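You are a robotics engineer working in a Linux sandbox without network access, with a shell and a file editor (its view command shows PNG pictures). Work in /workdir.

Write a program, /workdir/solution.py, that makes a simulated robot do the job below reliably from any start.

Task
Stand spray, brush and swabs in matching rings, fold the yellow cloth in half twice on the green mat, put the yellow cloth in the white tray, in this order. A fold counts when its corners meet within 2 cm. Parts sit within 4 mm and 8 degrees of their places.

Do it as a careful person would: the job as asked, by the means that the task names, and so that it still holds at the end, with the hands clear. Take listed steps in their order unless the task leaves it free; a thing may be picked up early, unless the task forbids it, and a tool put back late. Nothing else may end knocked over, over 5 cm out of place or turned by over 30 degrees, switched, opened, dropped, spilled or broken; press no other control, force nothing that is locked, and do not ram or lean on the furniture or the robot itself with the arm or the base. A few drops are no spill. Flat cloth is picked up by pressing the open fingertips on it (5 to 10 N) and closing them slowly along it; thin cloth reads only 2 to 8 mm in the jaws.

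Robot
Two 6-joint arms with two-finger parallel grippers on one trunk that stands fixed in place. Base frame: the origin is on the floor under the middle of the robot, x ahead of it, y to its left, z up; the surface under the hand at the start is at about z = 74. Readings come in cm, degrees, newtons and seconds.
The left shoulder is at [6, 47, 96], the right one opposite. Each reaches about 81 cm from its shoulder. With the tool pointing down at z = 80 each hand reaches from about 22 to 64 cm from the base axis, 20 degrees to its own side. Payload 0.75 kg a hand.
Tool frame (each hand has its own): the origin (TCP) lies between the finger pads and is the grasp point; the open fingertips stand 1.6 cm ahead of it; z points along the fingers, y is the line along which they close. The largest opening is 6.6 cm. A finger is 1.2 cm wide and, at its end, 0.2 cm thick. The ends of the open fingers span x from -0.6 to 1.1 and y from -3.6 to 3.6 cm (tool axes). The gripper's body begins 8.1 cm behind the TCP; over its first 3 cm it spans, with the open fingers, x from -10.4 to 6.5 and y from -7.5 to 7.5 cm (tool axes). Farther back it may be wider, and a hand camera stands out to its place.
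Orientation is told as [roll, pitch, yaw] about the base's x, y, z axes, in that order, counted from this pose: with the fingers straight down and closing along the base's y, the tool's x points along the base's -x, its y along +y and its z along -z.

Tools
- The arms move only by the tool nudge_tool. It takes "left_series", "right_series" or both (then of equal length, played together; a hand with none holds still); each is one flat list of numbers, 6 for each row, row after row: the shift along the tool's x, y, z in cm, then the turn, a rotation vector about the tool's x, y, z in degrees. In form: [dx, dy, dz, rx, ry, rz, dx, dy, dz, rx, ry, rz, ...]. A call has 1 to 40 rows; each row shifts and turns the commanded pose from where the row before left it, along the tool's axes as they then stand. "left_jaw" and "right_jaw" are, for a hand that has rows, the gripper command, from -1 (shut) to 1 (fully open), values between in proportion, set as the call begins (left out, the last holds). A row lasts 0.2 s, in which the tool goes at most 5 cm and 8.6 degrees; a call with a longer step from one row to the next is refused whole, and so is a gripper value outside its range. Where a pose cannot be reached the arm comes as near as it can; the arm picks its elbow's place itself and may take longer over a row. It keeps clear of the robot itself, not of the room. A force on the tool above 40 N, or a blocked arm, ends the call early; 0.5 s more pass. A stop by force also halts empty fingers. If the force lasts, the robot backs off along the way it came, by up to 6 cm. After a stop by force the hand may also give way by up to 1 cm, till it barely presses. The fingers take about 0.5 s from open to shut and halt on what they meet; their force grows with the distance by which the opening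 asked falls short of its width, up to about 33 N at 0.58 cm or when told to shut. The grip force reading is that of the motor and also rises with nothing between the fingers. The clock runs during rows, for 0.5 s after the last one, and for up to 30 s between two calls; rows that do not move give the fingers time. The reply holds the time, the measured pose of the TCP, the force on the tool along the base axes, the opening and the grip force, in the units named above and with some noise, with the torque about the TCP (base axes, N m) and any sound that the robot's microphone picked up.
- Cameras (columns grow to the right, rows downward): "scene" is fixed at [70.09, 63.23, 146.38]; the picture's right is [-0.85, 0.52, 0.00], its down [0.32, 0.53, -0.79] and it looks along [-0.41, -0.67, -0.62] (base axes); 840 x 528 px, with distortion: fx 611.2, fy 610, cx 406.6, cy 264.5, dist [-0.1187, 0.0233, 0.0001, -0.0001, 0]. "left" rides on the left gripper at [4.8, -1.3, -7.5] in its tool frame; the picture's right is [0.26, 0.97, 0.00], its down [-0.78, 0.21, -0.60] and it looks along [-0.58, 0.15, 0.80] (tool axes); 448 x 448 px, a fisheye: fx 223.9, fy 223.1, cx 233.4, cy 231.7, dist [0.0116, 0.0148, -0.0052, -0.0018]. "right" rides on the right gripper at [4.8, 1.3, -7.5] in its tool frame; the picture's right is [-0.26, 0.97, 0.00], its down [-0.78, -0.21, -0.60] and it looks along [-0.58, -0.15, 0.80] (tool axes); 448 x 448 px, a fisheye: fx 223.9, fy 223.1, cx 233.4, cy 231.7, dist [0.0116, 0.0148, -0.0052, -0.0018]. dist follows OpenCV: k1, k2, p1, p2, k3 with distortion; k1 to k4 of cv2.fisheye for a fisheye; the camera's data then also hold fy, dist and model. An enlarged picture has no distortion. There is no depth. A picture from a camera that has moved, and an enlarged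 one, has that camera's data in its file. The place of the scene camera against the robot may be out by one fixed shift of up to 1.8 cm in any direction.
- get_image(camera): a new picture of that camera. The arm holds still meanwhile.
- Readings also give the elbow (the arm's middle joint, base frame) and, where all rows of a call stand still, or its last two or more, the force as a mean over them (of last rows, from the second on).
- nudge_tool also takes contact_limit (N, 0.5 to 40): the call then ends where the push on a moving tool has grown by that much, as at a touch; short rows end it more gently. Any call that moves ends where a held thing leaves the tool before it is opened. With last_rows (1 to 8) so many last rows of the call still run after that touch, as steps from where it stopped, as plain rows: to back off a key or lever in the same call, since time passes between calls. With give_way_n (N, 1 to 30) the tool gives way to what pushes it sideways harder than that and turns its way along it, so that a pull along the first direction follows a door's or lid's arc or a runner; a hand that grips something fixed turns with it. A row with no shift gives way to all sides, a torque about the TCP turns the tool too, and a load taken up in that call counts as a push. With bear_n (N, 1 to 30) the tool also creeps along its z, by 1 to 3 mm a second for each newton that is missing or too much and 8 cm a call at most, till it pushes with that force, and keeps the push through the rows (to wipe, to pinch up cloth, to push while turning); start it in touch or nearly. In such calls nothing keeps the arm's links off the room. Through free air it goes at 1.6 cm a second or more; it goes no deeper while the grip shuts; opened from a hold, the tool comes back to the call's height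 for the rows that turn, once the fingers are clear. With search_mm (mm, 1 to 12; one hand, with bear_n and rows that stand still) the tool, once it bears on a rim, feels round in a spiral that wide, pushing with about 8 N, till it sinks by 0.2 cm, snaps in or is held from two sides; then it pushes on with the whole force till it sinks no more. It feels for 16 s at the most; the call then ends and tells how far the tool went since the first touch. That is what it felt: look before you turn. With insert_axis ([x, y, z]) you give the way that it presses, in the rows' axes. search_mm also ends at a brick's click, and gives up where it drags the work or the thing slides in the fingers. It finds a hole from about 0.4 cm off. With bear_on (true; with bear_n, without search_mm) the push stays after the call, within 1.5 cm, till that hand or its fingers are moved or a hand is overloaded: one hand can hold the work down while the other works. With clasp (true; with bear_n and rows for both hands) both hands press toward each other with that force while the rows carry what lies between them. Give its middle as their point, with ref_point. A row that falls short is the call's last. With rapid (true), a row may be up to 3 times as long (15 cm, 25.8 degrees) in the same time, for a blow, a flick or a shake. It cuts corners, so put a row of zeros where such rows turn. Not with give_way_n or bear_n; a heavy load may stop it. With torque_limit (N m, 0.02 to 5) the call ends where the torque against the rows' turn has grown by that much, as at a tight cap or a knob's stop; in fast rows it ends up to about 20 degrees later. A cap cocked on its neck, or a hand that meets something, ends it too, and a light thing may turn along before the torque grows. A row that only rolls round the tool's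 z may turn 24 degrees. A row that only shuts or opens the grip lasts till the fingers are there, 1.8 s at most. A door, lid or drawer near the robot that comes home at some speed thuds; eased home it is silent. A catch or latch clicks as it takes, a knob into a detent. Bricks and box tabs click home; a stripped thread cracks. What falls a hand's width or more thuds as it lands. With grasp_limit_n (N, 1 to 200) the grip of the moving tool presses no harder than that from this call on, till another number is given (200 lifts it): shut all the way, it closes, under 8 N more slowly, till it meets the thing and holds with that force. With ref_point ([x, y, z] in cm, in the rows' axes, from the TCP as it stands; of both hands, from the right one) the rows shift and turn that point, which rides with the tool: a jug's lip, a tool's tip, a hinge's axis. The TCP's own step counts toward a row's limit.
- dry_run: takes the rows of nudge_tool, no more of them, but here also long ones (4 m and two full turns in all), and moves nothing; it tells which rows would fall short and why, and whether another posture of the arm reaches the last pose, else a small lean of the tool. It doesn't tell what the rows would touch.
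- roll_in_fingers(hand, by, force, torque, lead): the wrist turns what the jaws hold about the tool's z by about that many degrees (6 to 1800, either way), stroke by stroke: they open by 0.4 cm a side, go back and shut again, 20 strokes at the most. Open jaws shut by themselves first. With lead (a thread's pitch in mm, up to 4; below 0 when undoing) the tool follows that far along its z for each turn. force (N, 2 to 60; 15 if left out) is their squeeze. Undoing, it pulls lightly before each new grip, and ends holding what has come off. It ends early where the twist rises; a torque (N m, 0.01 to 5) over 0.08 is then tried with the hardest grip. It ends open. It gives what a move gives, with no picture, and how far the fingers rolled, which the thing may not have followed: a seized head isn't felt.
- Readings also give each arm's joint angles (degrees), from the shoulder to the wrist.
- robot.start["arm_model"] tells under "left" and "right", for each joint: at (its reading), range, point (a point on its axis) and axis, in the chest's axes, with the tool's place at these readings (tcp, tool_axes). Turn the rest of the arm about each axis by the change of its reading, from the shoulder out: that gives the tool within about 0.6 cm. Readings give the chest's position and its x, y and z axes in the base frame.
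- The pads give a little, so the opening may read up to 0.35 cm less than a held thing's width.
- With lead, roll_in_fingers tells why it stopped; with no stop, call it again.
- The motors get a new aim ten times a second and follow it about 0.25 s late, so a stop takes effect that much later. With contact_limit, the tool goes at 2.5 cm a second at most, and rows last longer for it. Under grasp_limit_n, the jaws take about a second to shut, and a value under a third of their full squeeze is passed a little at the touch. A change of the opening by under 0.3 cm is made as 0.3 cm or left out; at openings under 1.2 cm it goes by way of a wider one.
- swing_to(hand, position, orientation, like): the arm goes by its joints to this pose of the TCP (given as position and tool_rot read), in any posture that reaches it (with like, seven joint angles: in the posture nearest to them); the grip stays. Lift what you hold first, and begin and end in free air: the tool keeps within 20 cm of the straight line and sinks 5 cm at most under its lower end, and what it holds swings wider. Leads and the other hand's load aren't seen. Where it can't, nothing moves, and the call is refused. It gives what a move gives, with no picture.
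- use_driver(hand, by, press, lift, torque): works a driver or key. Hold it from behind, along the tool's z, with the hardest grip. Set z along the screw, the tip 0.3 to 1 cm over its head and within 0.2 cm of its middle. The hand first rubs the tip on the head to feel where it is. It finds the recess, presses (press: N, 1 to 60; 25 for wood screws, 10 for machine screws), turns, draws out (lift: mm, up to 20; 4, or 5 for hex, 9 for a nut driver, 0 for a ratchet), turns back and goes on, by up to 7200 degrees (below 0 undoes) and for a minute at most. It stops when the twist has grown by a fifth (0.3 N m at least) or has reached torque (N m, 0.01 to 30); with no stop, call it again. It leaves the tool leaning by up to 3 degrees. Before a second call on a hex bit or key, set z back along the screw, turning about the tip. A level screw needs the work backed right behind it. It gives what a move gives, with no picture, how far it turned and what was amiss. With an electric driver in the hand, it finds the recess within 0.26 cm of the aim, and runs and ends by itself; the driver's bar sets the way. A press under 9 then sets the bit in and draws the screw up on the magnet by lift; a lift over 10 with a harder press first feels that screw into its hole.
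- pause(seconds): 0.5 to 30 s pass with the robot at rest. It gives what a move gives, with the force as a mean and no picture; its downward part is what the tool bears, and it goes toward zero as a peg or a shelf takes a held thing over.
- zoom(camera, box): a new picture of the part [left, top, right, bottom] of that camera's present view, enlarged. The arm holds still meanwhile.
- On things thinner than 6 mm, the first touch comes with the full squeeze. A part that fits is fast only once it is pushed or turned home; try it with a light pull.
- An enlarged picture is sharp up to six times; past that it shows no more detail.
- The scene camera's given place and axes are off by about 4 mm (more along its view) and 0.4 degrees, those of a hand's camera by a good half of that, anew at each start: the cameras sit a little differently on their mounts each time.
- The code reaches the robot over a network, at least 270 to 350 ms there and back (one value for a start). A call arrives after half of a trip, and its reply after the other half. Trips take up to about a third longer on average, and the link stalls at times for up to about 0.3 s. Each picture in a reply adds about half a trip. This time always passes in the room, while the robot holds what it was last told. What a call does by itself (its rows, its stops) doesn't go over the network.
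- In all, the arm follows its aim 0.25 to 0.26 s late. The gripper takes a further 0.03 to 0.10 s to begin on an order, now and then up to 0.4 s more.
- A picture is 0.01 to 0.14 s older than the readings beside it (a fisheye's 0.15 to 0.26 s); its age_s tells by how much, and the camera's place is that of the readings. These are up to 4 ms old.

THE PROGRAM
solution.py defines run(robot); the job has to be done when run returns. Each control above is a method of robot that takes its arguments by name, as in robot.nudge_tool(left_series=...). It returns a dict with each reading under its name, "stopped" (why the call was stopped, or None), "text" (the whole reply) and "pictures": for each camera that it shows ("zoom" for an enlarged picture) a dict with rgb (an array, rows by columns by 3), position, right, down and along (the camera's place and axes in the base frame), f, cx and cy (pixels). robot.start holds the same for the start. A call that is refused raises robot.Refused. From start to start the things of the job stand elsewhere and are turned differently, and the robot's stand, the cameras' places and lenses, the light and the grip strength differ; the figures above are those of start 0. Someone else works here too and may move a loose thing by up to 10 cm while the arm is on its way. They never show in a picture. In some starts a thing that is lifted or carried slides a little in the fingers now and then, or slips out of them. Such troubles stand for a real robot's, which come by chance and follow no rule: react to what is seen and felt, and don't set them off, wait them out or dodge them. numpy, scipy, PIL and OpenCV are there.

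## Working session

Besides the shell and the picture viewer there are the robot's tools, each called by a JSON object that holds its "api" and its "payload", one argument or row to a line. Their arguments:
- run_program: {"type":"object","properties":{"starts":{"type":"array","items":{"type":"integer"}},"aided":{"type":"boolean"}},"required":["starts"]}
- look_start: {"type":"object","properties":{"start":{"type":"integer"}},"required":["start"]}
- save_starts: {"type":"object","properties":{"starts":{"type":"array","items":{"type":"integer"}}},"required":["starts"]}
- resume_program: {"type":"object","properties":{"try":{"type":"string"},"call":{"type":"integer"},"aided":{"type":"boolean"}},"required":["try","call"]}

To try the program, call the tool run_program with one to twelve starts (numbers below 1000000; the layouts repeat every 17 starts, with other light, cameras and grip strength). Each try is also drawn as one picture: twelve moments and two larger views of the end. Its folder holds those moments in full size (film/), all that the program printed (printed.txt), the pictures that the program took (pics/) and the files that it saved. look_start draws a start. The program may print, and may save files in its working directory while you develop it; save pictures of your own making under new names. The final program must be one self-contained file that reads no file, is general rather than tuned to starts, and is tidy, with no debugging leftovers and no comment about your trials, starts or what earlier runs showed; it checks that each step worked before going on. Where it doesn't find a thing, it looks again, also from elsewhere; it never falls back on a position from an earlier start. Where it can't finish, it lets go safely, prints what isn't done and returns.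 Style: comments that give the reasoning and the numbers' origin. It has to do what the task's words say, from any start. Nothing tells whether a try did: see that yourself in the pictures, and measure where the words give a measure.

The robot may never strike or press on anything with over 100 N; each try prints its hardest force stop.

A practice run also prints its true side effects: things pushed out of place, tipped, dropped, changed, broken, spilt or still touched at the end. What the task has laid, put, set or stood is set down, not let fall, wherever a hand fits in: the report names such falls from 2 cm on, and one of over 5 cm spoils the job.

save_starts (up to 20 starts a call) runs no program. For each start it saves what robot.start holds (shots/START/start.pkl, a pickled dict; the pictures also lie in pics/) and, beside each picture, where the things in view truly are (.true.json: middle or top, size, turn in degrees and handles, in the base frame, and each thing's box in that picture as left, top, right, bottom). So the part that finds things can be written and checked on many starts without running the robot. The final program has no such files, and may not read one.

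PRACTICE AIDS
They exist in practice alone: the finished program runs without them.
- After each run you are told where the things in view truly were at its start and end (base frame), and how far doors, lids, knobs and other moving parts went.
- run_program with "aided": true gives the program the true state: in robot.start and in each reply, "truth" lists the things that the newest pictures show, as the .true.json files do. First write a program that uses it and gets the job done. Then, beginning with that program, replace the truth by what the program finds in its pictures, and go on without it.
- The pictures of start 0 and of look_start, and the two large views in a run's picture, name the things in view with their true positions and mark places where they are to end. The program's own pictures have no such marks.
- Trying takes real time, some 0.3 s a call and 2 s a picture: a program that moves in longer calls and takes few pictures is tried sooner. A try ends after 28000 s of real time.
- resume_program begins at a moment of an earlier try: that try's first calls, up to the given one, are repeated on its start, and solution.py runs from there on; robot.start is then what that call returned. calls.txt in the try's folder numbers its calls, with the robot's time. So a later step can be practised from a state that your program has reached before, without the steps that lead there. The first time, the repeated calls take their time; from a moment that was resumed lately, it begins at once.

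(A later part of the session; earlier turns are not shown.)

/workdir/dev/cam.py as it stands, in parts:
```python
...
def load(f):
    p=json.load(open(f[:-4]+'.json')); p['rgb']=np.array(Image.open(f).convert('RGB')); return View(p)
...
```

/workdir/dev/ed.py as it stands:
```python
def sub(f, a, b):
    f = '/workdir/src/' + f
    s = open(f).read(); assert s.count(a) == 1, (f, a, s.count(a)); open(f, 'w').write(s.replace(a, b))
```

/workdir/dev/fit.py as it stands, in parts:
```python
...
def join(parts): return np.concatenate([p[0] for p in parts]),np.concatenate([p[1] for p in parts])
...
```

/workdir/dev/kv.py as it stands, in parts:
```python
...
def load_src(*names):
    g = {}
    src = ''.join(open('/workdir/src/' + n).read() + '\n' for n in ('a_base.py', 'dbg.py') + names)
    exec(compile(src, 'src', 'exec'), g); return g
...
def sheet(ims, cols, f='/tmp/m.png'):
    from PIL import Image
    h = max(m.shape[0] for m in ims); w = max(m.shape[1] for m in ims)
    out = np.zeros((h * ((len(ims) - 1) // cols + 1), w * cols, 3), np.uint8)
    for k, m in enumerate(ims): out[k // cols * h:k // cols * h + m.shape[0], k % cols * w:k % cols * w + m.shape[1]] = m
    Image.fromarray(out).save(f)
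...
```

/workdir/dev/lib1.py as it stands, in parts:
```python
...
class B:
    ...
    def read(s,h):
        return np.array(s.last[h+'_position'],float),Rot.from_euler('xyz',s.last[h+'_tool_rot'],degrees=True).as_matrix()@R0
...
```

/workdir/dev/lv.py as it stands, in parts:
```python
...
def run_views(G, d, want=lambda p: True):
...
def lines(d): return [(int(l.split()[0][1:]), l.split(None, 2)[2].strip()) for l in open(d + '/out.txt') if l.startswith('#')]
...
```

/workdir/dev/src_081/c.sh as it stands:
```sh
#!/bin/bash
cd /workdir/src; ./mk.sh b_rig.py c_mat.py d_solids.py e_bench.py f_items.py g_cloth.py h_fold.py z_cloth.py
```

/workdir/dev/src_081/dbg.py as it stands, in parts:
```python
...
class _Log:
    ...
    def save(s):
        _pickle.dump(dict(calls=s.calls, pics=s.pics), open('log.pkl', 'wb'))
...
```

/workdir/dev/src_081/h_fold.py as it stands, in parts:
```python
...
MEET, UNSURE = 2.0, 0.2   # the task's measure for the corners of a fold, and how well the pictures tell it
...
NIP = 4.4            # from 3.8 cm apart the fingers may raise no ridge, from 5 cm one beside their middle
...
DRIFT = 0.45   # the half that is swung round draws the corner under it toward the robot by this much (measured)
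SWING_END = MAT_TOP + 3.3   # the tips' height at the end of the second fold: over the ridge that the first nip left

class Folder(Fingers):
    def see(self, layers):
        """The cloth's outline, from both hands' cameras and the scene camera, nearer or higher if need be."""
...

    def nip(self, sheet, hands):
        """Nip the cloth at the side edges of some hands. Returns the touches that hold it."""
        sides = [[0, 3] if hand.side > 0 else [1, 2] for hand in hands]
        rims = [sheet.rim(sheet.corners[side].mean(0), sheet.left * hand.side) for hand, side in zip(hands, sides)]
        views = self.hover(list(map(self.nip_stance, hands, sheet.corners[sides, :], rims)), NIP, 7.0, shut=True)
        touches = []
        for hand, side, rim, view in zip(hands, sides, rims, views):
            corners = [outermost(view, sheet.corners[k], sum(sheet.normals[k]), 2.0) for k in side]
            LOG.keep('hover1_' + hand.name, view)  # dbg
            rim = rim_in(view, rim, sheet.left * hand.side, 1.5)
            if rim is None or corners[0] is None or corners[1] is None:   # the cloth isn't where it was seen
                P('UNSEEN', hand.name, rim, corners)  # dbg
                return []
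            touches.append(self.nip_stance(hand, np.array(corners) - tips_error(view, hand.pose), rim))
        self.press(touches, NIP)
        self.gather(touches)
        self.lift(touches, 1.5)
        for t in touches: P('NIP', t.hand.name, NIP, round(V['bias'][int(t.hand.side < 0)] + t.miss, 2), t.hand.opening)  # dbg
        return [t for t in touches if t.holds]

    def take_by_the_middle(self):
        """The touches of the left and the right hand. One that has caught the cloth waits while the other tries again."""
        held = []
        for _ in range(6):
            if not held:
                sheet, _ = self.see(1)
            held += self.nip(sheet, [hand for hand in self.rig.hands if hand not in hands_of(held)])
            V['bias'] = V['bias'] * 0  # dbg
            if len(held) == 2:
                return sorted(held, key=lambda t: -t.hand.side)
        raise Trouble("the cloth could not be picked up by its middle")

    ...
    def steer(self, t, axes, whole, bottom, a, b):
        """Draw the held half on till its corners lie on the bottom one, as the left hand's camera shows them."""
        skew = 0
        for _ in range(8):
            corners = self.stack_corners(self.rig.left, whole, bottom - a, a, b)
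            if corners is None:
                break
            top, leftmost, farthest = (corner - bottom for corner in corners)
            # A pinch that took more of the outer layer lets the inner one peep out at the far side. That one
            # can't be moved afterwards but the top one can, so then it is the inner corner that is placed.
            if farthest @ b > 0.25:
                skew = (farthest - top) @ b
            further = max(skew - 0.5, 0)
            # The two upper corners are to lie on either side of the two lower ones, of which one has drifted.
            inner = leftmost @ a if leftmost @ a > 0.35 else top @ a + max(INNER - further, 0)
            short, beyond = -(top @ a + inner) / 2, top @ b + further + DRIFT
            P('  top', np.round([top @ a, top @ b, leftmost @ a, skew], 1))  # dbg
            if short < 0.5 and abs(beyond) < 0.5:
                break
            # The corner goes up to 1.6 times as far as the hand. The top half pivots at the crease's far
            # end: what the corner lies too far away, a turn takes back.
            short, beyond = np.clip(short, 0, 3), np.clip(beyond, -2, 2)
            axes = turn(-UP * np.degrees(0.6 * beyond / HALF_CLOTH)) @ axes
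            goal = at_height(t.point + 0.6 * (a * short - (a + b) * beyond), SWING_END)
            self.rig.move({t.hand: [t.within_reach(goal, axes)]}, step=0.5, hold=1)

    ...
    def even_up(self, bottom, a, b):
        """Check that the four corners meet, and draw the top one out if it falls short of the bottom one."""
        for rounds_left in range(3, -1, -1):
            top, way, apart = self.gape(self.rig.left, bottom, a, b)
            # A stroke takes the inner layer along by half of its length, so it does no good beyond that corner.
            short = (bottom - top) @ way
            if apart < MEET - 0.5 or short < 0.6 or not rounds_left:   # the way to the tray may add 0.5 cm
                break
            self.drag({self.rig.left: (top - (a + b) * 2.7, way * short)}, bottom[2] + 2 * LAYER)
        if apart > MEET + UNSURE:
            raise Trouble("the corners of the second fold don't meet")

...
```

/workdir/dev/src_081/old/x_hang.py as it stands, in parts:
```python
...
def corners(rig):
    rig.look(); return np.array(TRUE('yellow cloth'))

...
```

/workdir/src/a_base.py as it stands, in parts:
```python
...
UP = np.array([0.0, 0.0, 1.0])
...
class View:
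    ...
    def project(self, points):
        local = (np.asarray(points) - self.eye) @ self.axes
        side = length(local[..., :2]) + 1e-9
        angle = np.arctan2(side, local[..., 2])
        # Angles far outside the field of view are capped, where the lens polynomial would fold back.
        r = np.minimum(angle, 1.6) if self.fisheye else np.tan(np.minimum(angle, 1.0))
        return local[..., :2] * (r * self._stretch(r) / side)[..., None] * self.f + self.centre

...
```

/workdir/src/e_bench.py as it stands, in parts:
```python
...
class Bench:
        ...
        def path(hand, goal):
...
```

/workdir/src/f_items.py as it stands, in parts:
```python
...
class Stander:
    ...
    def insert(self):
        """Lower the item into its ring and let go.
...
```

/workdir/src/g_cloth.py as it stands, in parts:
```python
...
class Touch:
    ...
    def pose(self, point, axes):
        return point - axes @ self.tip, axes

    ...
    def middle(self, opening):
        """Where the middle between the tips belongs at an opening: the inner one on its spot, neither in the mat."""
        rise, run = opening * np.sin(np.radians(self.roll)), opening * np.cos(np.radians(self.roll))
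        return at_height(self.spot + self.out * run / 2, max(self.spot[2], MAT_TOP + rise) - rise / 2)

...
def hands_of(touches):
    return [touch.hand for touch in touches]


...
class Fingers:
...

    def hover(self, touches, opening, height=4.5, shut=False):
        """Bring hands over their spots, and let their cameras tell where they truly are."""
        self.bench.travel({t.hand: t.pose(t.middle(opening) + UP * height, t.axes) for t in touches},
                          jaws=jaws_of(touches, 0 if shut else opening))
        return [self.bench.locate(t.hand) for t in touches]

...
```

View /tmp/m.png

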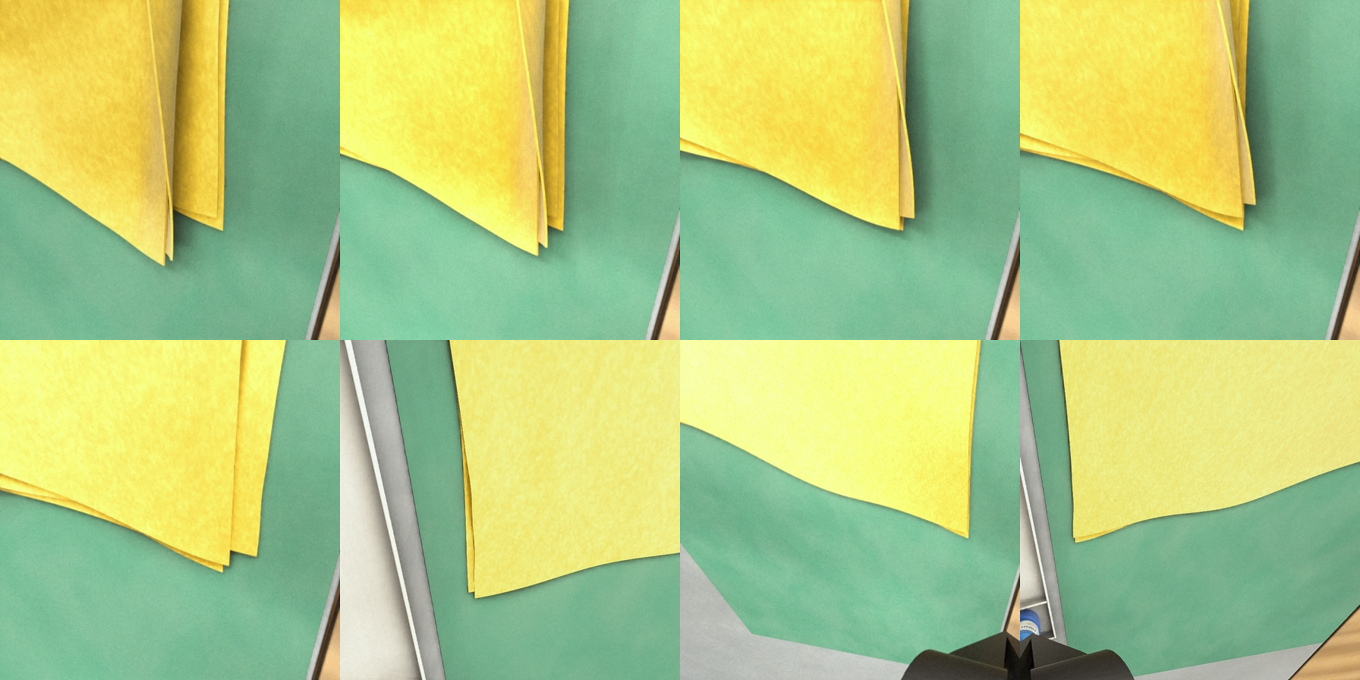

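```bash
cd /workdir; cat > dev/s13.py <<'E'
import glob,re,sys,numpy as np
np.set_printoptions(precision=2,suppress=True,linewidth=200)
arr=lambda s:np.array(s.split(),float); rows=[]
for r in sys.argv[1:]:
  for d in sorted(glob.glob(f'runs/{r}_start*')):
    T=open(d+'/out.txt').read(); pre=T.split('EVEN')[0]
    M=[(arr(a),arr(b),arr(z),float(m),arr(c)) for a,b,z,m,c in re.findall(r'TOP a \[(.*?)\] b \[(.*?)\] z \[(.*?)\] max (\S+) c0 \[(.*?)\]',pre)]
    tr=re.findall(r'TRAY a \[(.*?)\] b \[(.*?)\] z \[(.*?)\] max (\S+)',T)
    if len(M)<2 or M[-1][3]==0 or 'EVEN' not in T: continue
    h,e=M[-2],M[-1]; top=arr(re.findall(r'top \[(.*?)\]',pre)[-1])
    rows.append([int(r),int(d.split('start')[1]),e[4][1],*h[2],*e[0],*e[1],*(e[0]-h[0])[1:],*(e[1]-h[1])[1:],e[3],*( [*(arr(tr[-1][0])-e[0]),*(arr(tr[-1][1])-e[1]),float(tr[-1][3])] if tr else [np.nan]*7),*top])
R=np.array(rows); np.save('/tmp/R.npy',R)
names='run start y0 zi zt a3 ai at b3 bi bt dai dat dbi dbt max Ta3 Tai Tat Tb3 Tbi Tbt Tmax ma mb ml skew'.split()
print(len(R)); 
for k,n in enumerate(names):
    if k>1: print(n.ljust(5),np.nanpercentile(R[:,k],[0,5,25,50,75,95,100]))
for r in R[np.argsort(-R[:,15])[:14]]: print(int(r[0]),int(r[1]),r[2:16],r[22])
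print('by z'); 
for r in R[np.argsort(-R[:,3])[:10]]: print(int(r[0]),int(r[1]),r[2:16],r[22])
E
python3 dev/s13.py 073 074 075 076 077 078 079 080 081 083
```

```text
61
y0    [14.3 14.9 19.4 22.5 22.9 23.3 23.8]
zi    [0.2 0.3 0.4 0.7 1.  2.4 3.8]
zt    [0.4 0.4 0.5 0.7 0.9 2.  2.9]
a3    [-0.5 -0.3 -0.2  0.   0.1  0.7  0.8]
ai    [-0.4 -0.1  0.3  0.7  0.9  1.7  2. ]
at    [-1.7 -0.8 -0.6 -0.3  0.   0.6  0.9]
b3    [-2.4 -1.6 -0.8 -0.7 -0.6 -0.3  0.8]
bi    [-1.5 -1.1 -0.6 -0.4 -0.1  0.4  0.8]
bt    [-2.2 -0.9 -0.5 -0.3  0.   0.3  0.5]
dai   [0.  0.  0.  0.1 0.2 0.7 1.6]
dat   [-0.1 -0.1  0.   0.   0.1  0.4  0.8]
dbi   [-0.3 -0.1  0.   0.   0.1  0.1  0.4]
dbt   [-0.3 -0.1  0.   0.1  0.1  0.2  0.5]
max   [0.7 0.8 1.  1.2 1.6 2.5 2.9]
Ta3   [-0.5  -0.33 -0.1   0.    0.07  0.2   0.2 ]
Tai   [-0.9  -0.8  -0.5  -0.2   0.1   0.43  0.5 ]
Tat   [-1.3  -0.77 -0.4  -0.2   0.1   0.53  0.8 ]
Tb3   [-0.3  -0.2  -0.1   0.    0.07  0.2   0.2 ]
Tbi   [-0.6  -0.33 -0.1   0.    0.1   0.47  0.6 ]
Tbt   [-0.6  -0.23  0.    0.2   0.3   0.5   0.7 ]
Tmax  [0.6  0.8  1.2  1.3  1.7  2.23 2.4 ]
ma    [-1.3 -1.2 -0.8 -0.6 -0.4 -0.1  0.5]
mb    [-2.6 -0.9 -0.5 -0.2  0.   0.3  0.5]
ml    [-0.2  0.   0.   0.2  0.6  0.9  1. ]
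skew  [-0.5 -0.4 -0.2  0.   0.1  0.7  3. ]
74 100049 [19.   0.4  0.4  0.6 -0.1  0.4 -0.1  0.7 -2.2  0.1  0.  -0.2  0.   2.9] nan
75 100054 [22.   3.8  2.9 -0.4  2.   0.9 -0.5 -1.2 -0.6  1.6  0.8  0.1  0.1  2.6] nan
80 100083 [19.7  0.4  0.4 -0.5  0.5 -1.7  0.8 -0.9  0.5  0.  -0.1  0.   0.3  2.6] nan
77 100062 [22.3  3.2  2.4 -0.4  2.   0.9 -0.3 -0.8 -0.3  1.1  0.7  0.  -0.1  2.5] 2.3
77 100075 [22.9  0.9  0.8  0.7  0.9  0.1 -2.4 -0.4 -0.3  0.  -0.1  0.1  0.2  2.5] 2.3
83 100109 [22.   2.8  1.5 -0.3  1.9  0.4 -0.7 -1.5 -0.5  0.9  0.1 -0.2  0.2  2.4] nan
77 100073 [23.2  1.   0.8  0.7  0.9 -0.3 -2.1 -0.4 -0.9  0.1  0.1  0.   0.   2.2] 2.4
77 100061 [22.3  2.4  2.1  0.5  1.2  0.2 -1.9 -1.  -0.5  0.7  0.5  0.   0.1  2. ] 1.8
77 100070 [22.8  2.1  1.5 -0.   1.7  0.6 -0.7 -0.8 -0.2  0.6  0.3 -0.1  0.   1.9] 1.8
73 100040 [22.9  0.5  1.1  0.5  0.6  0.6 -1.1  0.8 -1.1  0.   0.   0.1  0.2  1.9] 2.0
73 100041 [22.9  0.4  0.4 -0.1  0.9 -0.8 -0.8 -0.6 -0.1  0.2  0.2  0.   0.   1.8] 1.6
73 100039 [23.1  1.   1.   0.3 -0.1 -0.7 -1.   0.4  0.3  0.1  0.   0.1  0.2  1.7] 1.6
75 100049 [18.5  2.3  2.   0.1  1.4  0.4 -0.8  0.3 -0.2  0.5  0.3  0.1  0.2  1.7] 1.7
73 100043 [15.5  0.4  0.4  0.1  0.3 -1.  -1.   0.1  0.3  0.2  0.1  0.   0.   1.7] 1.7
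by z
75 100054 [22.   3.8  2.9 -0.4  2.   0.9 -0.5 -1.2 -0.6  1.6  0.8  0.1  0.1  2.6] nan
77 100062 [22.3  3.2  2.4 -0.4  2.   0.9 -0.3 -0.8 -0.3  1.1  0.7  0.  -0.1  2.5] 2.3
83 100109 [22.   2.8  1.5 -0.3  1.9  0.4 -0.7 -1.5 -0.5  0.9  0.1 -0.2  0.2  2.4] nan
77 100061 [22.3  2.4  2.1  0.5  1.2  0.2 -1.9 -1.  -0.5  0.7  0.5  0.   0.1  2. ] 1.8
75 100049 [18.5  2.3  2.   0.1  1.4  0.4 -0.8  0.3 -0.2  0.5  0.3  0.1  0.2  1.7] 1.7
77 100070 [22.8  2.1  1.5 -0.   1.7  0.6 -0.7 -0.8 -0.2  0.6  0.3 -0.1  0.   1.9] 1.8
75 100051 [22.2  2.   1.6 -0.3  0.8 -0.1 -0.7 -0.4  0.   0.4  0.1  0.1  0.1  1.1] 1.3
73 100045 [22.4  1.7  1.2 -0.2  0.4 -0.8 -0.6  0.1  0.2  0.3  0.   0.   0.1  1.2] 1.1
78 100062 [22.1  1.6  1.3  0.   1.1  0.1 -1.  -0.6 -0.3  0.3  0.1  0.   0.   1.2] nan
74 100040 [23.3  1.4  1.3  0.8  1.1  0.1 -0.6  0.3  0.3  0.3 -0.1  0.4  0.5  1.2] 1.4
```

```bash
cd /workdir; cat > dev/s14.py <<'E'
import glob,re,sys,pickle,numpy as np
np.set_printoptions(precision=1,suppress=True,linewidth=200)
arr=lambda s:np.array(s.split(),float); rows=[]
for r in sys.argv[1:]:
  for d in sorted(glob.glob(f'runs/{r}_start*')):
    T=open(d+'/out.txt').read(); pre=T.split('EVEN')[0]
    M=[(int(n),arr(z)) for n,z in re.findall(r'#(\d+) \S+ TOP a \[.*?\] b \[.*?\] z \[(.*?)\] max',pre)]
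    if len(M)<2 or 'EVEN' not in T or not M[-2][1].any(): continue
    try: C=pickle.load(open(d+'/log.pkl','rb'))['calls']
    except Exception: continue
    c=[c for c in C if c['n']<=M[-2][0]][-1]['right']; p,R=c['read']
    pin=re.findall(r'PINCHED (\S+) (\S+) d (\S+)',pre)[-1]; lip=re.findall(r'lips right (\[.*?\]) (\[.*?\])',pre)[-1]
    rows.append((M[-2][1][0],r,d.split('start')[1],'z',[m[1][0].item() for m in M[:-1]],'p',p+R[:,2]*1.6,'dir',(R[:2,2]*57).round(0),pin,lip[0],lip[1],'ST'*pre.count('STANDS'),pre.count('DRAG1')))
for r in sorted(rows,key=lambda r:-r[0])[:34]: print(*r[1:])
E
python3 dev/s14.py 073 074 075 076 077 078 079 080 081 083 | tr -d "'"
```

```text
Traceback (most recent call last):
  File "/workdir/dev/s14.py", line 12, in <module>
    pin=re.findall(r'PINCHED (\S+) (\S+) d (\S+)',pre)[-1]; lip=re.findall(r'lips right (\[.*?\]) (\[.*?\])',pre)[-1]
                                                                ~~~~~~~~~~~~~~~~~~~~~~~~~~~~~~~~~~~~~~~~~~~~~~~~~^^^^
IndexError: list index out of range
```

```bash
cd /workdir; sed -i "s/lip=re.findall(r'lips right (\\\\\[.\*?\\\\\]) (\\\\\[.\*?\\\\\])',pre)\[-1\]/lip=([('','')]+re.findall(r'lips right (\\\\[.*?\\\\]) (\\\\[.*?\\\\])',pre))[-1]/" dev/s14.py; python3 dev/s14.py 073 074 075 076 077 078 079 080 081 083 | tr -d "'"
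```

```text
075 100054 z [2.8, 2.9, 2.7, 3.8, 3.8] p [29.6 19.6 77.5] dir [10. 31.] (-32, 0.18, 1.8) [ 0.1 -0.4] [ 0.1  0.5 -0.4 -1.1]  1
077 100062 z [3.2, 3.3, 3.4, 3.2] p [30.  20.5 77.8] dir [11. 33.] (-30, 0.19, 1.7) [-0.1 -0.4] [ 0.1  0.2 -0.7 -0.6]  1
083 100109 z [2.8, 2.8, 2.4, 2.8] p [30.7 18.8 77.7] dir [-4. 36.] (-26, 0.22, 2.1) [-0.2 -0.5] [-0.1  0.5 -0.5 -1.3] ST 3
077 100061 z [2.1, 1.0, 1.2, 2.0, 2.5, 2.4] p [31.  18.8 75.7] dir [12. 29.] (-24, 0.22, 2.1) [ 0.1 -0.2] [ 0.1  0.2 -0.8 -0.8]  1
075 100049 z [2.8, 2.5, 2.4, 2.3] p [30.3 15.7 77.3] dir [10. 21.] (-20, 0.22, 2.1) [0.4 0.2] [ 0.1  0.2 -0.9 -1.3]  2
077 100070 z [2.2, 2.3, 2.1] p [29.4 19.9 77.6] dir [12. 31.] (-24, 0.2, 2.4) [0.2 0. ] [ 0.1  0.1 -0.4 -0.5] ST 4
075 100051 z [2.1, 2.0, 2.0, 2.0] p [28.5 19.4 76.8] dir [12. 28.] (-24, 0.2, 2.3) [ 0.1 -0.3] [ 0.1  0.1 -0.6 -0.5]  1
073 100045 z [1.7, 1.4, 1.7] p [31.3 19.4 76.8] dir [12. 32.] (-24, 0.24, 2.0) [-0.1 -0. ] [-0.   0.2 -0.9 -1.3]  1
078 100062 z [2.3, 1.8, 1.9, 1.6] p [30.6 20.3 77.7] dir [11. 32.] (-30, 0.19, 1.6)    0
074 100040 z [1.5, 2.1, 1.4] p [32.3 20.8 78. ] dir [14. 35.] (-20, 0.3, 2.4) [ 0.9 -0.1] [ 0.8  0.2 -5.7 -5.9]  1
075 100056 z [1.4, 1.3, 1.9, 1.2] p [28.8 19.6 78.4] dir [ 7. 31.] (-30, 0.21, 1.8) [ 0.1 -0.4] [ 0.1  0.1 -1.1 -0.7] STST 5
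076 100054 z [1.9, 1.5, 1.3, 1.2] p [29.4 20.1 77.8] dir [10. 32.] (-26, 0.21, 1.9) [-0.  -0.2] [-0.   0.1 -0.8 -0.8]  1
076 100055 z [1.4, 1.3, 1.0, 1.1] p [30.1 18.6 76.8] dir [10. 29.] (-26, 0.26, 2.0) [-0.3 -0.4] [ 0.1  0.2 -0.4 -0.5]  1
073 100039 z [1.1, 1.0, 1.0] p [31.3 18.9 77.4] dir [ 7. 31.] (-24, 0.25, 2.1) [0.4 0.2] [ 0.1  0.2 -0.7 -0.7]  1
073 100046 z [1.3, 1.2, 1.0] p [32.7 18.5 77.3] dir [11. 30.] (-24, 0.23, 2.3) [ 0.2 -0. ] [ 0.1  0.1 -0.8 -0.7]  1
075 100052 z [1.2, 0.9, 0.8, 1.0] p [29.3 19.4 76.7] dir [10. 31.] (-24, 0.18, 2.0) [ 0.1 -0.3] [ 0.1  0.1 -1.1 -0.6]  1
077 100071 z [1.7, 1.0, 0.9, 1.0] p [29.5 19.5 75.9] dir [10. 30.] (-26, 0.22, 2.1) [-0.  -0.3] [ 0.1  0.2 -0.6 -0.6]  1
077 100073 z [3.2, 1.4, 0.7, 0.9, 1.0] p [30.1 21.1 76.6] dir [ 9. 36.] (-28, 0.23, 1.9) [-0.3 -0.5] [ 0.1  0.6 -0.5 -0.9] ST 2
080 100073 z [0.8, 0.9, 1.0, 1.0] p [30.8 18.7 78. ] dir [-8. 38.] (-28, 0.26, 2.2) [-0.1 -0.3] [ 0.1  0.2 -1.2 -1.1]  1
073 100042 z [0.9, 0.9, 0.9] p [32.7 18.9 77.2] dir [11. 32.] (-22, 0.27, 2.2) [0.1 0.1] [ 0.2  0.3 -0.6 -1.1]  1
075 100055 z [1.0, 1.0, 0.9] p [31.2 18.9 76.5] dir [11. 30.] (-22, 0.26, 2.1) [ 0.2 -0.1] [ 0.2  0.2 -1.2 -1.4]  2
077 100069 z [1.2, 0.5, 1.3, 0.9] p [29.4 19.3 75.8] dir [10. 30.] (-24, 0.19, 2.2) [-0.1 -0.3] [ 0.1  0.2 -0.5 -0.5]  1
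077 100075 z [1.5, 0.1, 0.0, 0.9] p [29.3 19.4 75.6] dir [10. 30.] (-26, 0.2, 1.9) [-0.1 -0.2] [ 0.1  0.1 -0.6 -0.4]  1
080 100080 z [1.4, 1.1, 0.9] p [30.1 18.6 77.5] dir [-6. 36.] (-26, 0.2, 2.1) [-0.2 -0.3] [ 0.2  0.2 -0.4 -0.5]  1
083 100102 z [1.4, 0.8, 0.7, 0.9] p [28.8 18.4 76.1] dir [-4. 33.] (-24, 0.2, 2.0) [-0.  -0.1] [ 0.1  0.1 -0.3 -0.2]  1
083 100103 z [1.1, 1.1, 0.9] p [30.3 19.  77. ] dir [-5. 37.] (-24, 0.22, 2.0) [ 0.  -0.2] [ 0.1  0.2 -0.6 -0.5]  1
083 100106 z [1.1, 1.0, 1.0, 0.9] p [30.1 18.6 77.2] dir [-5. 36.] (-22, 0.24, 2.1) [-0.1 -0.3] [ 0.1  0.2 -0.5 -0.6]  1
073 100048 z [0.9, 0.9, 0.8] p [31.  19.3 76.6] dir [12. 30.] (-22, 0.23, 2.3) [0.1 0.1] [ 0.1  0.3 -0.4 -0.9]  1
077 100065 z [1.3, 0.6, 1.1, 0.8] p [29.4 18.9 75.7] dir [11. 28.] (-24, 0.22, 2.0) [-0.2 -0.5] [ 0.1  0.3 -0.4 -0.7]  1
083 100107 z [1.0, 0.8, 0.8] p [31.9 19.3 79.2] dir [-6. 39.] (-26, 0.27, 2.1) [-0.3 -0.3] [ 0.2  0.2 -0.9 -0.9]  1
080 100079 z [0.6, 0.9, 0.7] p [32.1 18.5 77.7] dir [-3. 37.] (-26, 0.24, 2.1) [ 0.2 -0. ] [ 0.2  0.2 -1.2 -1.5]  2
080 100078 z [1.3, 0.8, 0.6] p [29.8 18.  76.5] dir [-6. 33.] (-20, 0.17, 2.3) [ 0.  -0.2] [ 0.1  0.1 -0.6 -0.6]  1
083 100110 z [0.9, 0.2, 0.3, 0.6] p [30.  19.2 77. ] dir [-7. 38.] (-28, 0.22, 1.7) [-0.3 -0.4] [ 0.2  0.2 -0.2 -0.1]  1
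073 100040 z [1.1, 0.5, 0.5] p [29.8 19.7 78.2] dir [11. 31.] (-22, 0.25, 2.2) [0.4 0.1] [-0.   0.3 -2.9 -3.6]  2
```

```bash
cd /workdir; cat src/x_even.py | head -40; cat > dev/s15.py <<'E'
import glob,re,sys,numpy as np
np.set_printoptions(precision=1,suppress=True,linewidth=200)
arr=lambda s:np.array(s.split(),float)
for r in sys.argv[1:]:
  for d in sorted(glob.glob(f'runs/{r}_start*')):
    try: T=open(d+'/out.txt').read()
    except Exception: continue
    pre=T.split('GRIPPED')[0]
    M=re.findall(r'TOP a \[([^\]]*)\] b \[([^\]]*)\] z \[[^\]]*\] max (\S+)[^\n]*\n[^\n]*EVEN \[([^\]]*)\]',pre)
    if len(M)>1:
        print(r,d.split('start')[1],' > '.join(f"c3 {arr(a)[0]},{arr(b)[0]} i {arr(a)[1]},{arr(b)[1]} t {arr(a)[2]},{arr(b)[2]} m {m} ({arr(e)[2]})" for a,b,m,e in M), re.findall(r'TRAY .* max (\S+)',T))
E
python3 dev/s15.py 06{0,1,2,3,4,5,6,7,8,9} 07{0,1,2,3,4,5,6,7,8,9} 080 081 083
```

```text
V = dict(bias=np.zeros(2), mode=MODE)
def run(robot):
    robot = LOG.wrap(robot)
    bench = Bench(robot); f = Folder(bench); rig = bench.rig
    try:
        bench.survey()
        bench.tray = Tray(bench.mat.middle + [4.6, -33.2, 0.2], 0, [])
        bench.travel({rig.right: bench.parked(rig.right)}, step=4.0)
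        a, b = heading(90), heading(0); hand = rig.left
        for k in range(2):
            c = CORNERS(rig); STACK(rig, 'BEFORE', a, False); top, inner = c[1], c[2]
            way = unit(level(inner - top)); z = MAT_TOP + 4 * LAYER
            if V['mode'] == 'plain':
                f.drag({hand: (top - (a + b) * 2.5, b * 1.2)}, z)
            else:
                W = 4.6
                t = Touch(hand, at_height(inner - a * 2.0 - b * 0.5, z - 0.3), -b, 0, -3)
                f.hover([t], W); f.press([t], W, 6); P('pin', t.point - inner, t.lean); STACK(rig, 'PRESSED', a)
                opening = W
                for step in (W - 0.5, W - 1.0):
                    rig.push({hand: level(t.middle(step) - t.point)}, 3, jaws={hand: step}, grasp_limit_n=200, **bearing_down([t], 6))
                f.lift([t], 3)
        STACK(rig, 'AFTER', a)
        v = f.watch(hand, c[0], 1); LOG.image(rig.enlarge(hand, v, [c[0] - (a + b) * 6], 10).rgb, 'end')
    except Trouble as trouble:
        P('Trouble', trouble)
    except Exception:
        import traceback; P('Error', traceback.format_exc()[-900:].replace('\n', ' '))
    LOG.save()
064 100017 c3 -0.5,-0.3 i 0.8,0.9 t -0.4,-0.4 m 1.8 (1.8) > c3 -0.3,-0.1 i 1.1,1.3 t 0.1,0.4 m 2.0 (1.2) ['2.0']
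073 100041 c3 -0.1,-0.8 i 0.9,-0.6 t -0.8,-0.1 m 1.8 (1.7) > c3 0.2,-1.0 i 1.4,-0.9 t -0.1,-0.5 m 1.7 (1.8) ['1.6']
074 100049 c3 0.6,-0.1 i -0.1,0.7 t 0.4,-2.2 m 2.9 (2.7) > c3 0.4,0.5 i -0.6,1.8 t -0.3,-0.2 m 2.0 (1.9) > c3 0.3,0.5 i -0.9,2.5 t -0.7,0.9 m 2.7 (2.4) []
076 100055 c3 -0.3,-0.7 i 1.3,-0.9 t -0.2,-0.3 m 1.6 (1.5) > c3 -0.2,-0.7 i 1.8,-1.2 t 0.6,-0.8 m 2.2 (2.3) []
080 100083 c3 -0.5,0.8 i 0.5,-0.9 t -1.7,0.5 m 2.6 (1.7) > c3 -0.5,0.8 i 0.7,-1.0 t -0.8,0.2 m 2.3 (2.4) []
```

```bash
cd /workdir; cat src/x_tilt.py; for d in runs/078* runs/079*; do echo $d; grep -h "TOP a\|TILT\|tilt" $d/out.txt | cut -c1-100; done; grep -n "tilt" runs/078_start100062/solution.py runs/079_*/solution.py | tail -8
```

```text
V = dict(bias=np.zeros(2), tilt=0)
def run(robot):
    import json
    V.update(json.load(open('/workdir/dev/var.json')))
    robot = LOG.wrap(robot)
    bench = Bench(robot); f = Folder(bench); rig = bench.rig
    P('VAR', V)
    try:
        bench.survey()
        bench.find_tray()
        def once():
            del f.square_up; return f.see(2)[0]
        f.square_up = once
        f.second_fold()
    except Trouble as trouble:
        P('Trouble', trouble)
    except Exception:
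        import traceback; P('Error', traceback.format_exc()[-900:].replace('\n', ' '))
    LOG.save()
runs/078_start100062
#0 t=0 VAR {'bias': array([0., 0.]), 'tilt': 0}
#31 t=153 TOP a [-0.3 -2.9 -3.6] b [-0.4  3.2  3.2] z [2.3 1.7] max 5.1 c0 [45.5 22.1 74.3]
#34 t=156 TOP a [-0.3 -0.7 -1.4] b [-0.4  1.7  1.9] z [1.8 1.5] max 2.8 c0 [45.5 22.1 74.3]
#37 t=159 TOP a [ 0.1  0.1 -0.7] b [-1.1  0.5  0.7] z [1.9 1.5] max 2.5 c0 [45.5 22.1 74.3]
#40 t=162 TOP a [ 0.1  0.8 -0. ] b [-1.  -0.6 -0.3] z [1.6 1.3] max 1.9 c0 [45.5 22.1 74.3]
#51 t=180 TOP a [0.  1.1 0.1] b [-1.  -0.6 -0.3] z [0.3 0.4] max 1.2 c0 [45.5 22.1 74.3]
runs/079_start100062
#0 t=0 VAR {'bias': array([0., 0.]), 'tilt': 18}
#31 t=153 TOP a [-0.5 -2.2 -2.9] b [-0.1  3.2  3.1] z [0.8 0.7] max 4.3 c0 [45.5 22.2 74.3]
#34 t=156 TOP a [-0.4 -0.4 -1.2] b [-0.3  1.6  1.6] z [0.  0.3] max 2.0 c0 [45.5 22.2 74.3]
#37 t=159 TOP a [-0.3  0.2 -0.5] b [-0.4  0.3  0.2] z [0.4 0.5] max 0.9 c0 [45.5 22.2 74.3]
#40 t=162 TOP a [-0.3  0.5 -0.2] b [-0.4 -0.3 -0.4] z [0.4 0.5] max 0.8 c0 [45.5 22.2 74.3]
#51 t=179 TOP a [-0.3  0.5 -0.2] b [-0.4 -0.3 -0.4] z [0.3 0.5] max 0.8 c0 [45.5 22.2 74.3]
runs/079_start100062/solution.py:239:    t = LOG.truth.get(name); return None if t is None else (t.get('own_corners') or (t.get('centre'), t.get('tilt')))
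runs/079_start100062/solution.py:836:    def fitted(self, view, about, tilt):
runs/079_start100062/solution.py:840:        turn about a point that take this error out are returned too. `tilt` is the first guess of that turn.
runs/079_start100062/solution.py:844:            return tray, UP * x[3], turn([*(tilt + x[4:]), 0])
runs/079_start100062/solution.py:1027:        for guess, tilt in ((guess, tilt) for guess in guesses() if guess for tilt in TILTS):
runs/079_start100062/solution.py:1028:            fits.append(guess.fitted(views[0], about, tilt))
runs/079_start100062/solution.py:1930:            return image(angle) + UP * height, turn(a * V['tilt'] * smooth_step((40 - angle) / 25)) @ turn(UP * (90 - 2 * angle)) @ t.rolled(0, 1)
runs/079_start100062/solution.py:2074:V = dict(bias=np.zeros(2), tilt=0)
```

```bash
cd /workdir; ls runs/083_start100109/pics | tail -22 | tr '\n' ' '; sed -n '195,212p' runs/083_start100109/calls.txt | cut -c1-110
```

```text
228_zoom.json 228_zoom.png 229_scene.json 229_scene.png 231_zoom.json 231_zoom.png 232_scene.json 232_scene.png 234_zoom.json 234_zoom.png 235_scene.json 235_scene.png 237_zoom.json 237_zoom.png 238_scene.json 238_scene.png 247_left.json 247_left.png 248_zoom.json 248_zoom.png 249_scene.json 249_scene.png 195 340.0 s nudge_tool
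196 340.4 s get_image
197 347.6 s nudge_tool
198 352.9 s nudge_tool
199 353.2 s zoom
200 354.1 s get_image
201 355.9 s nudge_tool
202 356.3 s zoom
203 357.2 s get_image
204 359.0 s nudge_tool
205 359.3 s zoom
206 360.2 s get_image
207 362.0 s nudge_tool
208 362.3 s zoom
209 363.2 s get_image
210 365.1 s nudge_tool
211 366.7 s nudge_tool
212 368.0 s nudge_tool
```

```bash
cd /workdir; python3 - <<'E'
import sys; sys.path.insert(0,'dev')
from kv import *; from lv import *
G=load_src('b_rig.py','c_mat.py','d_solids.py')
ims=[]
for s,ns in (('100109',(196,209)),('100107',None)):
    d='runs/083_start'+s
    L=lines(d)
    if ns is None: ns=([n for n,l in L if l.startswith('SHEAR')][0],[n for n,l in L if l.startswith('top')][-1])
    for v,p in run_views(G,d,lambda p:p['n'] in ns and p['cam']=='scene'):
        c=np.array([33,-8,76.]) if p['n']==ns[0] else np.array([37,20,76.])
        u=v.project(c).astype(int); ims.append(cv2.resize(v.rgb[u[1]-70:u[1]+70,u[0]-90:u[0]+90],None,fx=3.6,fy=3.6,interpolation=cv2.INTER_CUBIC))
sheet(ims,2)
E
```

```text
(no output)
```

View /tmp/m.png

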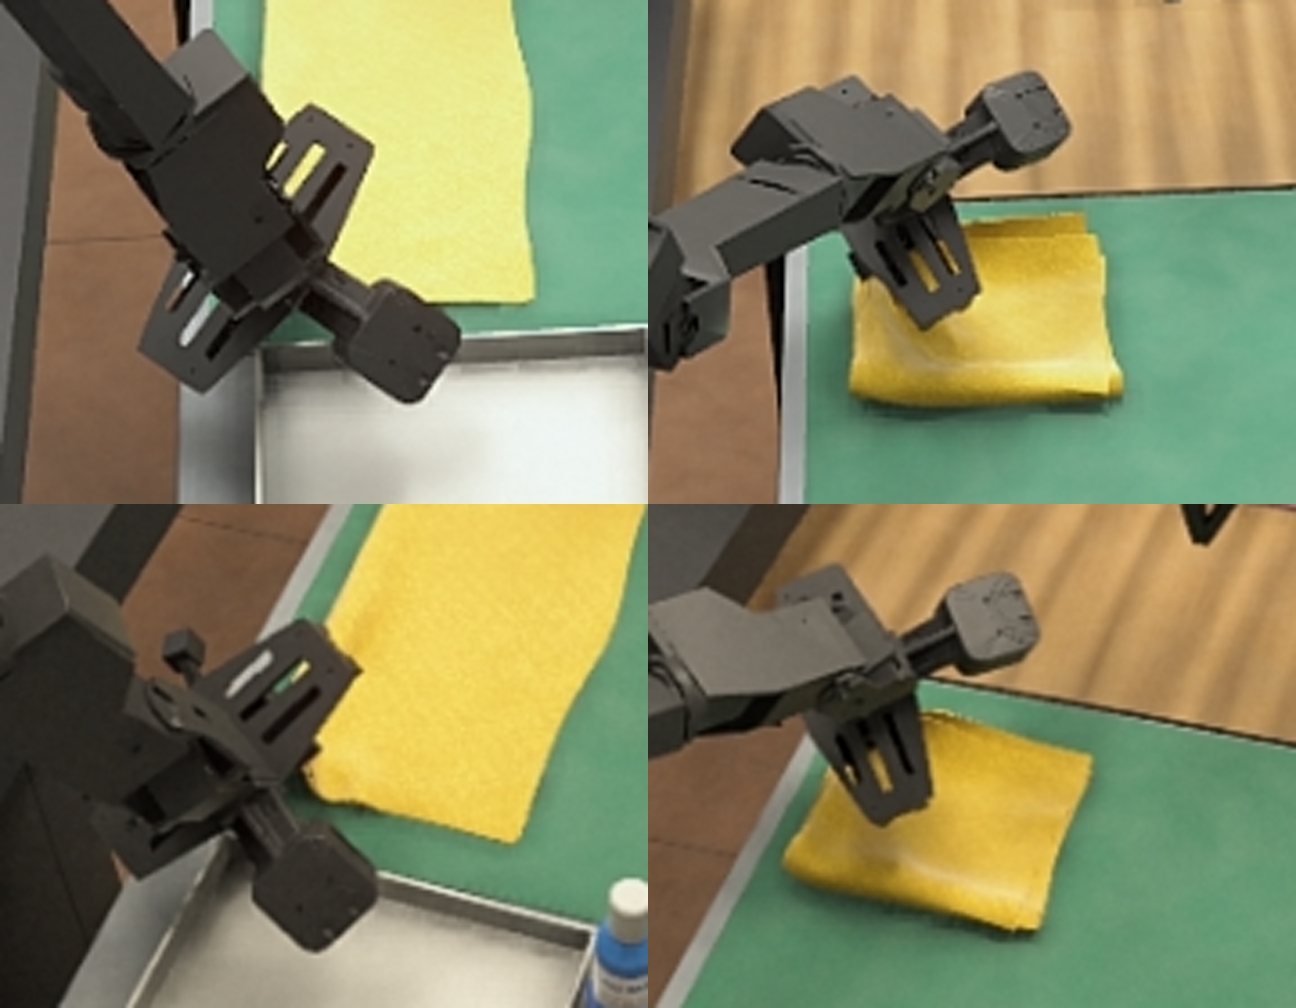

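```bash
cd /workdir; cat src/x_undo.py; grep -l "def undo\|def unfold\|def open_" runs/*/solution.py | cut -d/ -f2 | tr '\n' ' '; grep -n "def unfold\|def undo" -A32 dev/h_fold_058.py dev/src_073/h_fold.py | cut -c1-170 | head -60
```

```text
V = dict(bias=np.zeros(2), p2=((1.8, 2, 35, 4), (2.9, 2, 30, 5))[VAR % 2])
def run(robot):
    robot = LOG.wrap(robot)
    bench = Bench(robot); f = Folder(bench); rig = bench.rig
    try:
        bench.survey()
        bench.find_tray()
        def once():
            del f.square_up; return f.see(2)[0]
        f.square_up = once
        f.second_fold()
    except Trouble as trouble:
        P('Trouble', trouble)
    except Exception:
        import traceback; P('Error', traceback.format_exc()[-900:].replace('\n', ' '))
    LOG.save()
```

```bash
cd /workdir/src; python3 - <<'E'
import sys; sys.path.insert(0,'../dev')
from ed import sub
sub('g_cloth.py','def hover(self, touches, opening, height=4.5, shut=False):','def hover(self, touches, opening, offset=UP * 4.5, shut=False):')
sub('g_cloth.py','t.pose(t.middle(opening) + UP * height, t.axes) for t in touches},\n                          jaws','t.pose(t.middle(opening) + offset, t.axes) for t in touches},\n                          jaws')
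sub('h_fold.py','''    def nip(self, sheet, hands):
        """Nip the cloth at the side edges of some hands. Returns the touches that hold it."""''','''    def nip(self, sheet, hands, height):
        """Nip the cloth at the side edges of some hands, after a look from a height. Returns the touches that hold it."""''')
sub('h_fold.py','''        views = self.hover(list(map(self.nip_stance, hands, sheet.corners[sides, :], rims)), NIP, 7.0, shut=True)
''','''        stances = list(map(self.nip_stance, hands, sheet.corners[sides, :], rims))
        # From right above the nip, the near corners would lie at the very rim of the pictures.
        views = self.hover(stances, NIP, UP * height - sheet.away * 2.5, shut=True)
''')
sub('h_fold.py','''        for _ in range(6):
            if not held:
                sheet, _ = self.see(1)
            held += self.nip(sheet, [hand for hand in self.rig.hands if hand not in hands_of(held)])
''','''        for height in (7, 7, 9, 7, 11, 9):
            if not held:
                sheet, _ = self.see(1)
            held += self.nip(sheet, [hand for hand in self.rig.hands if hand not in hands_of(held)], height)
''')
sub('h_fold.py','''            short, beyond = -(top @ a + inner) / 2, top @ b + further + DRIFT''','''            short, beyond = -(top @ a + inner) / 2 - RESERVE, top @ b + further + DRIFT''')
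sub('h_fold.py','''SWING_END =''','''# The swung half is let go this much short. An edge that curls up in the air falls out by up to 1.6 cm, and
# a stroke can draw a layer on but not push it back.
RESERVE = 0.9
SWING_END =''')
sub('h_fold.py','''if apart < MEET - 0.5 or short < 0.6 or not rounds_left:   # the way to the tray may add 0.5 cm''','''if apart < MEET - 0.8 or short < 0.6 or not rounds_left:   # the way to the tray may add 0.7 cm''')
E
cat c.sh z_cloth.py; ./c.sh; cp -r /workdir/src /workdir/dev/src_084
```

```text
#!/bin/bash
cd /workdir/src; ./mk.sh b_rig.py c_mat.py d_solids.py e_bench.py f_items.py g_cloth.py h_fold.py z_cloth.py
V = dict(bias=np.zeros(2))
def run(robot):
    robot = LOG.wrap(robot)
    bench = Bench(robot); f = Folder(bench); rig = bench.rig
    try:
        bench.survey()
        bench.find_tray()
        f.first_fold(); f.second_fold(); f.put_in_tray()
    except Trouble as trouble:
        P('Trouble', trouble)
    except Exception:
        import traceback; P('Error', traceback.format_exc()[-900:].replace('\n', ' '))
    LOG.save()
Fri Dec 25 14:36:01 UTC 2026
```

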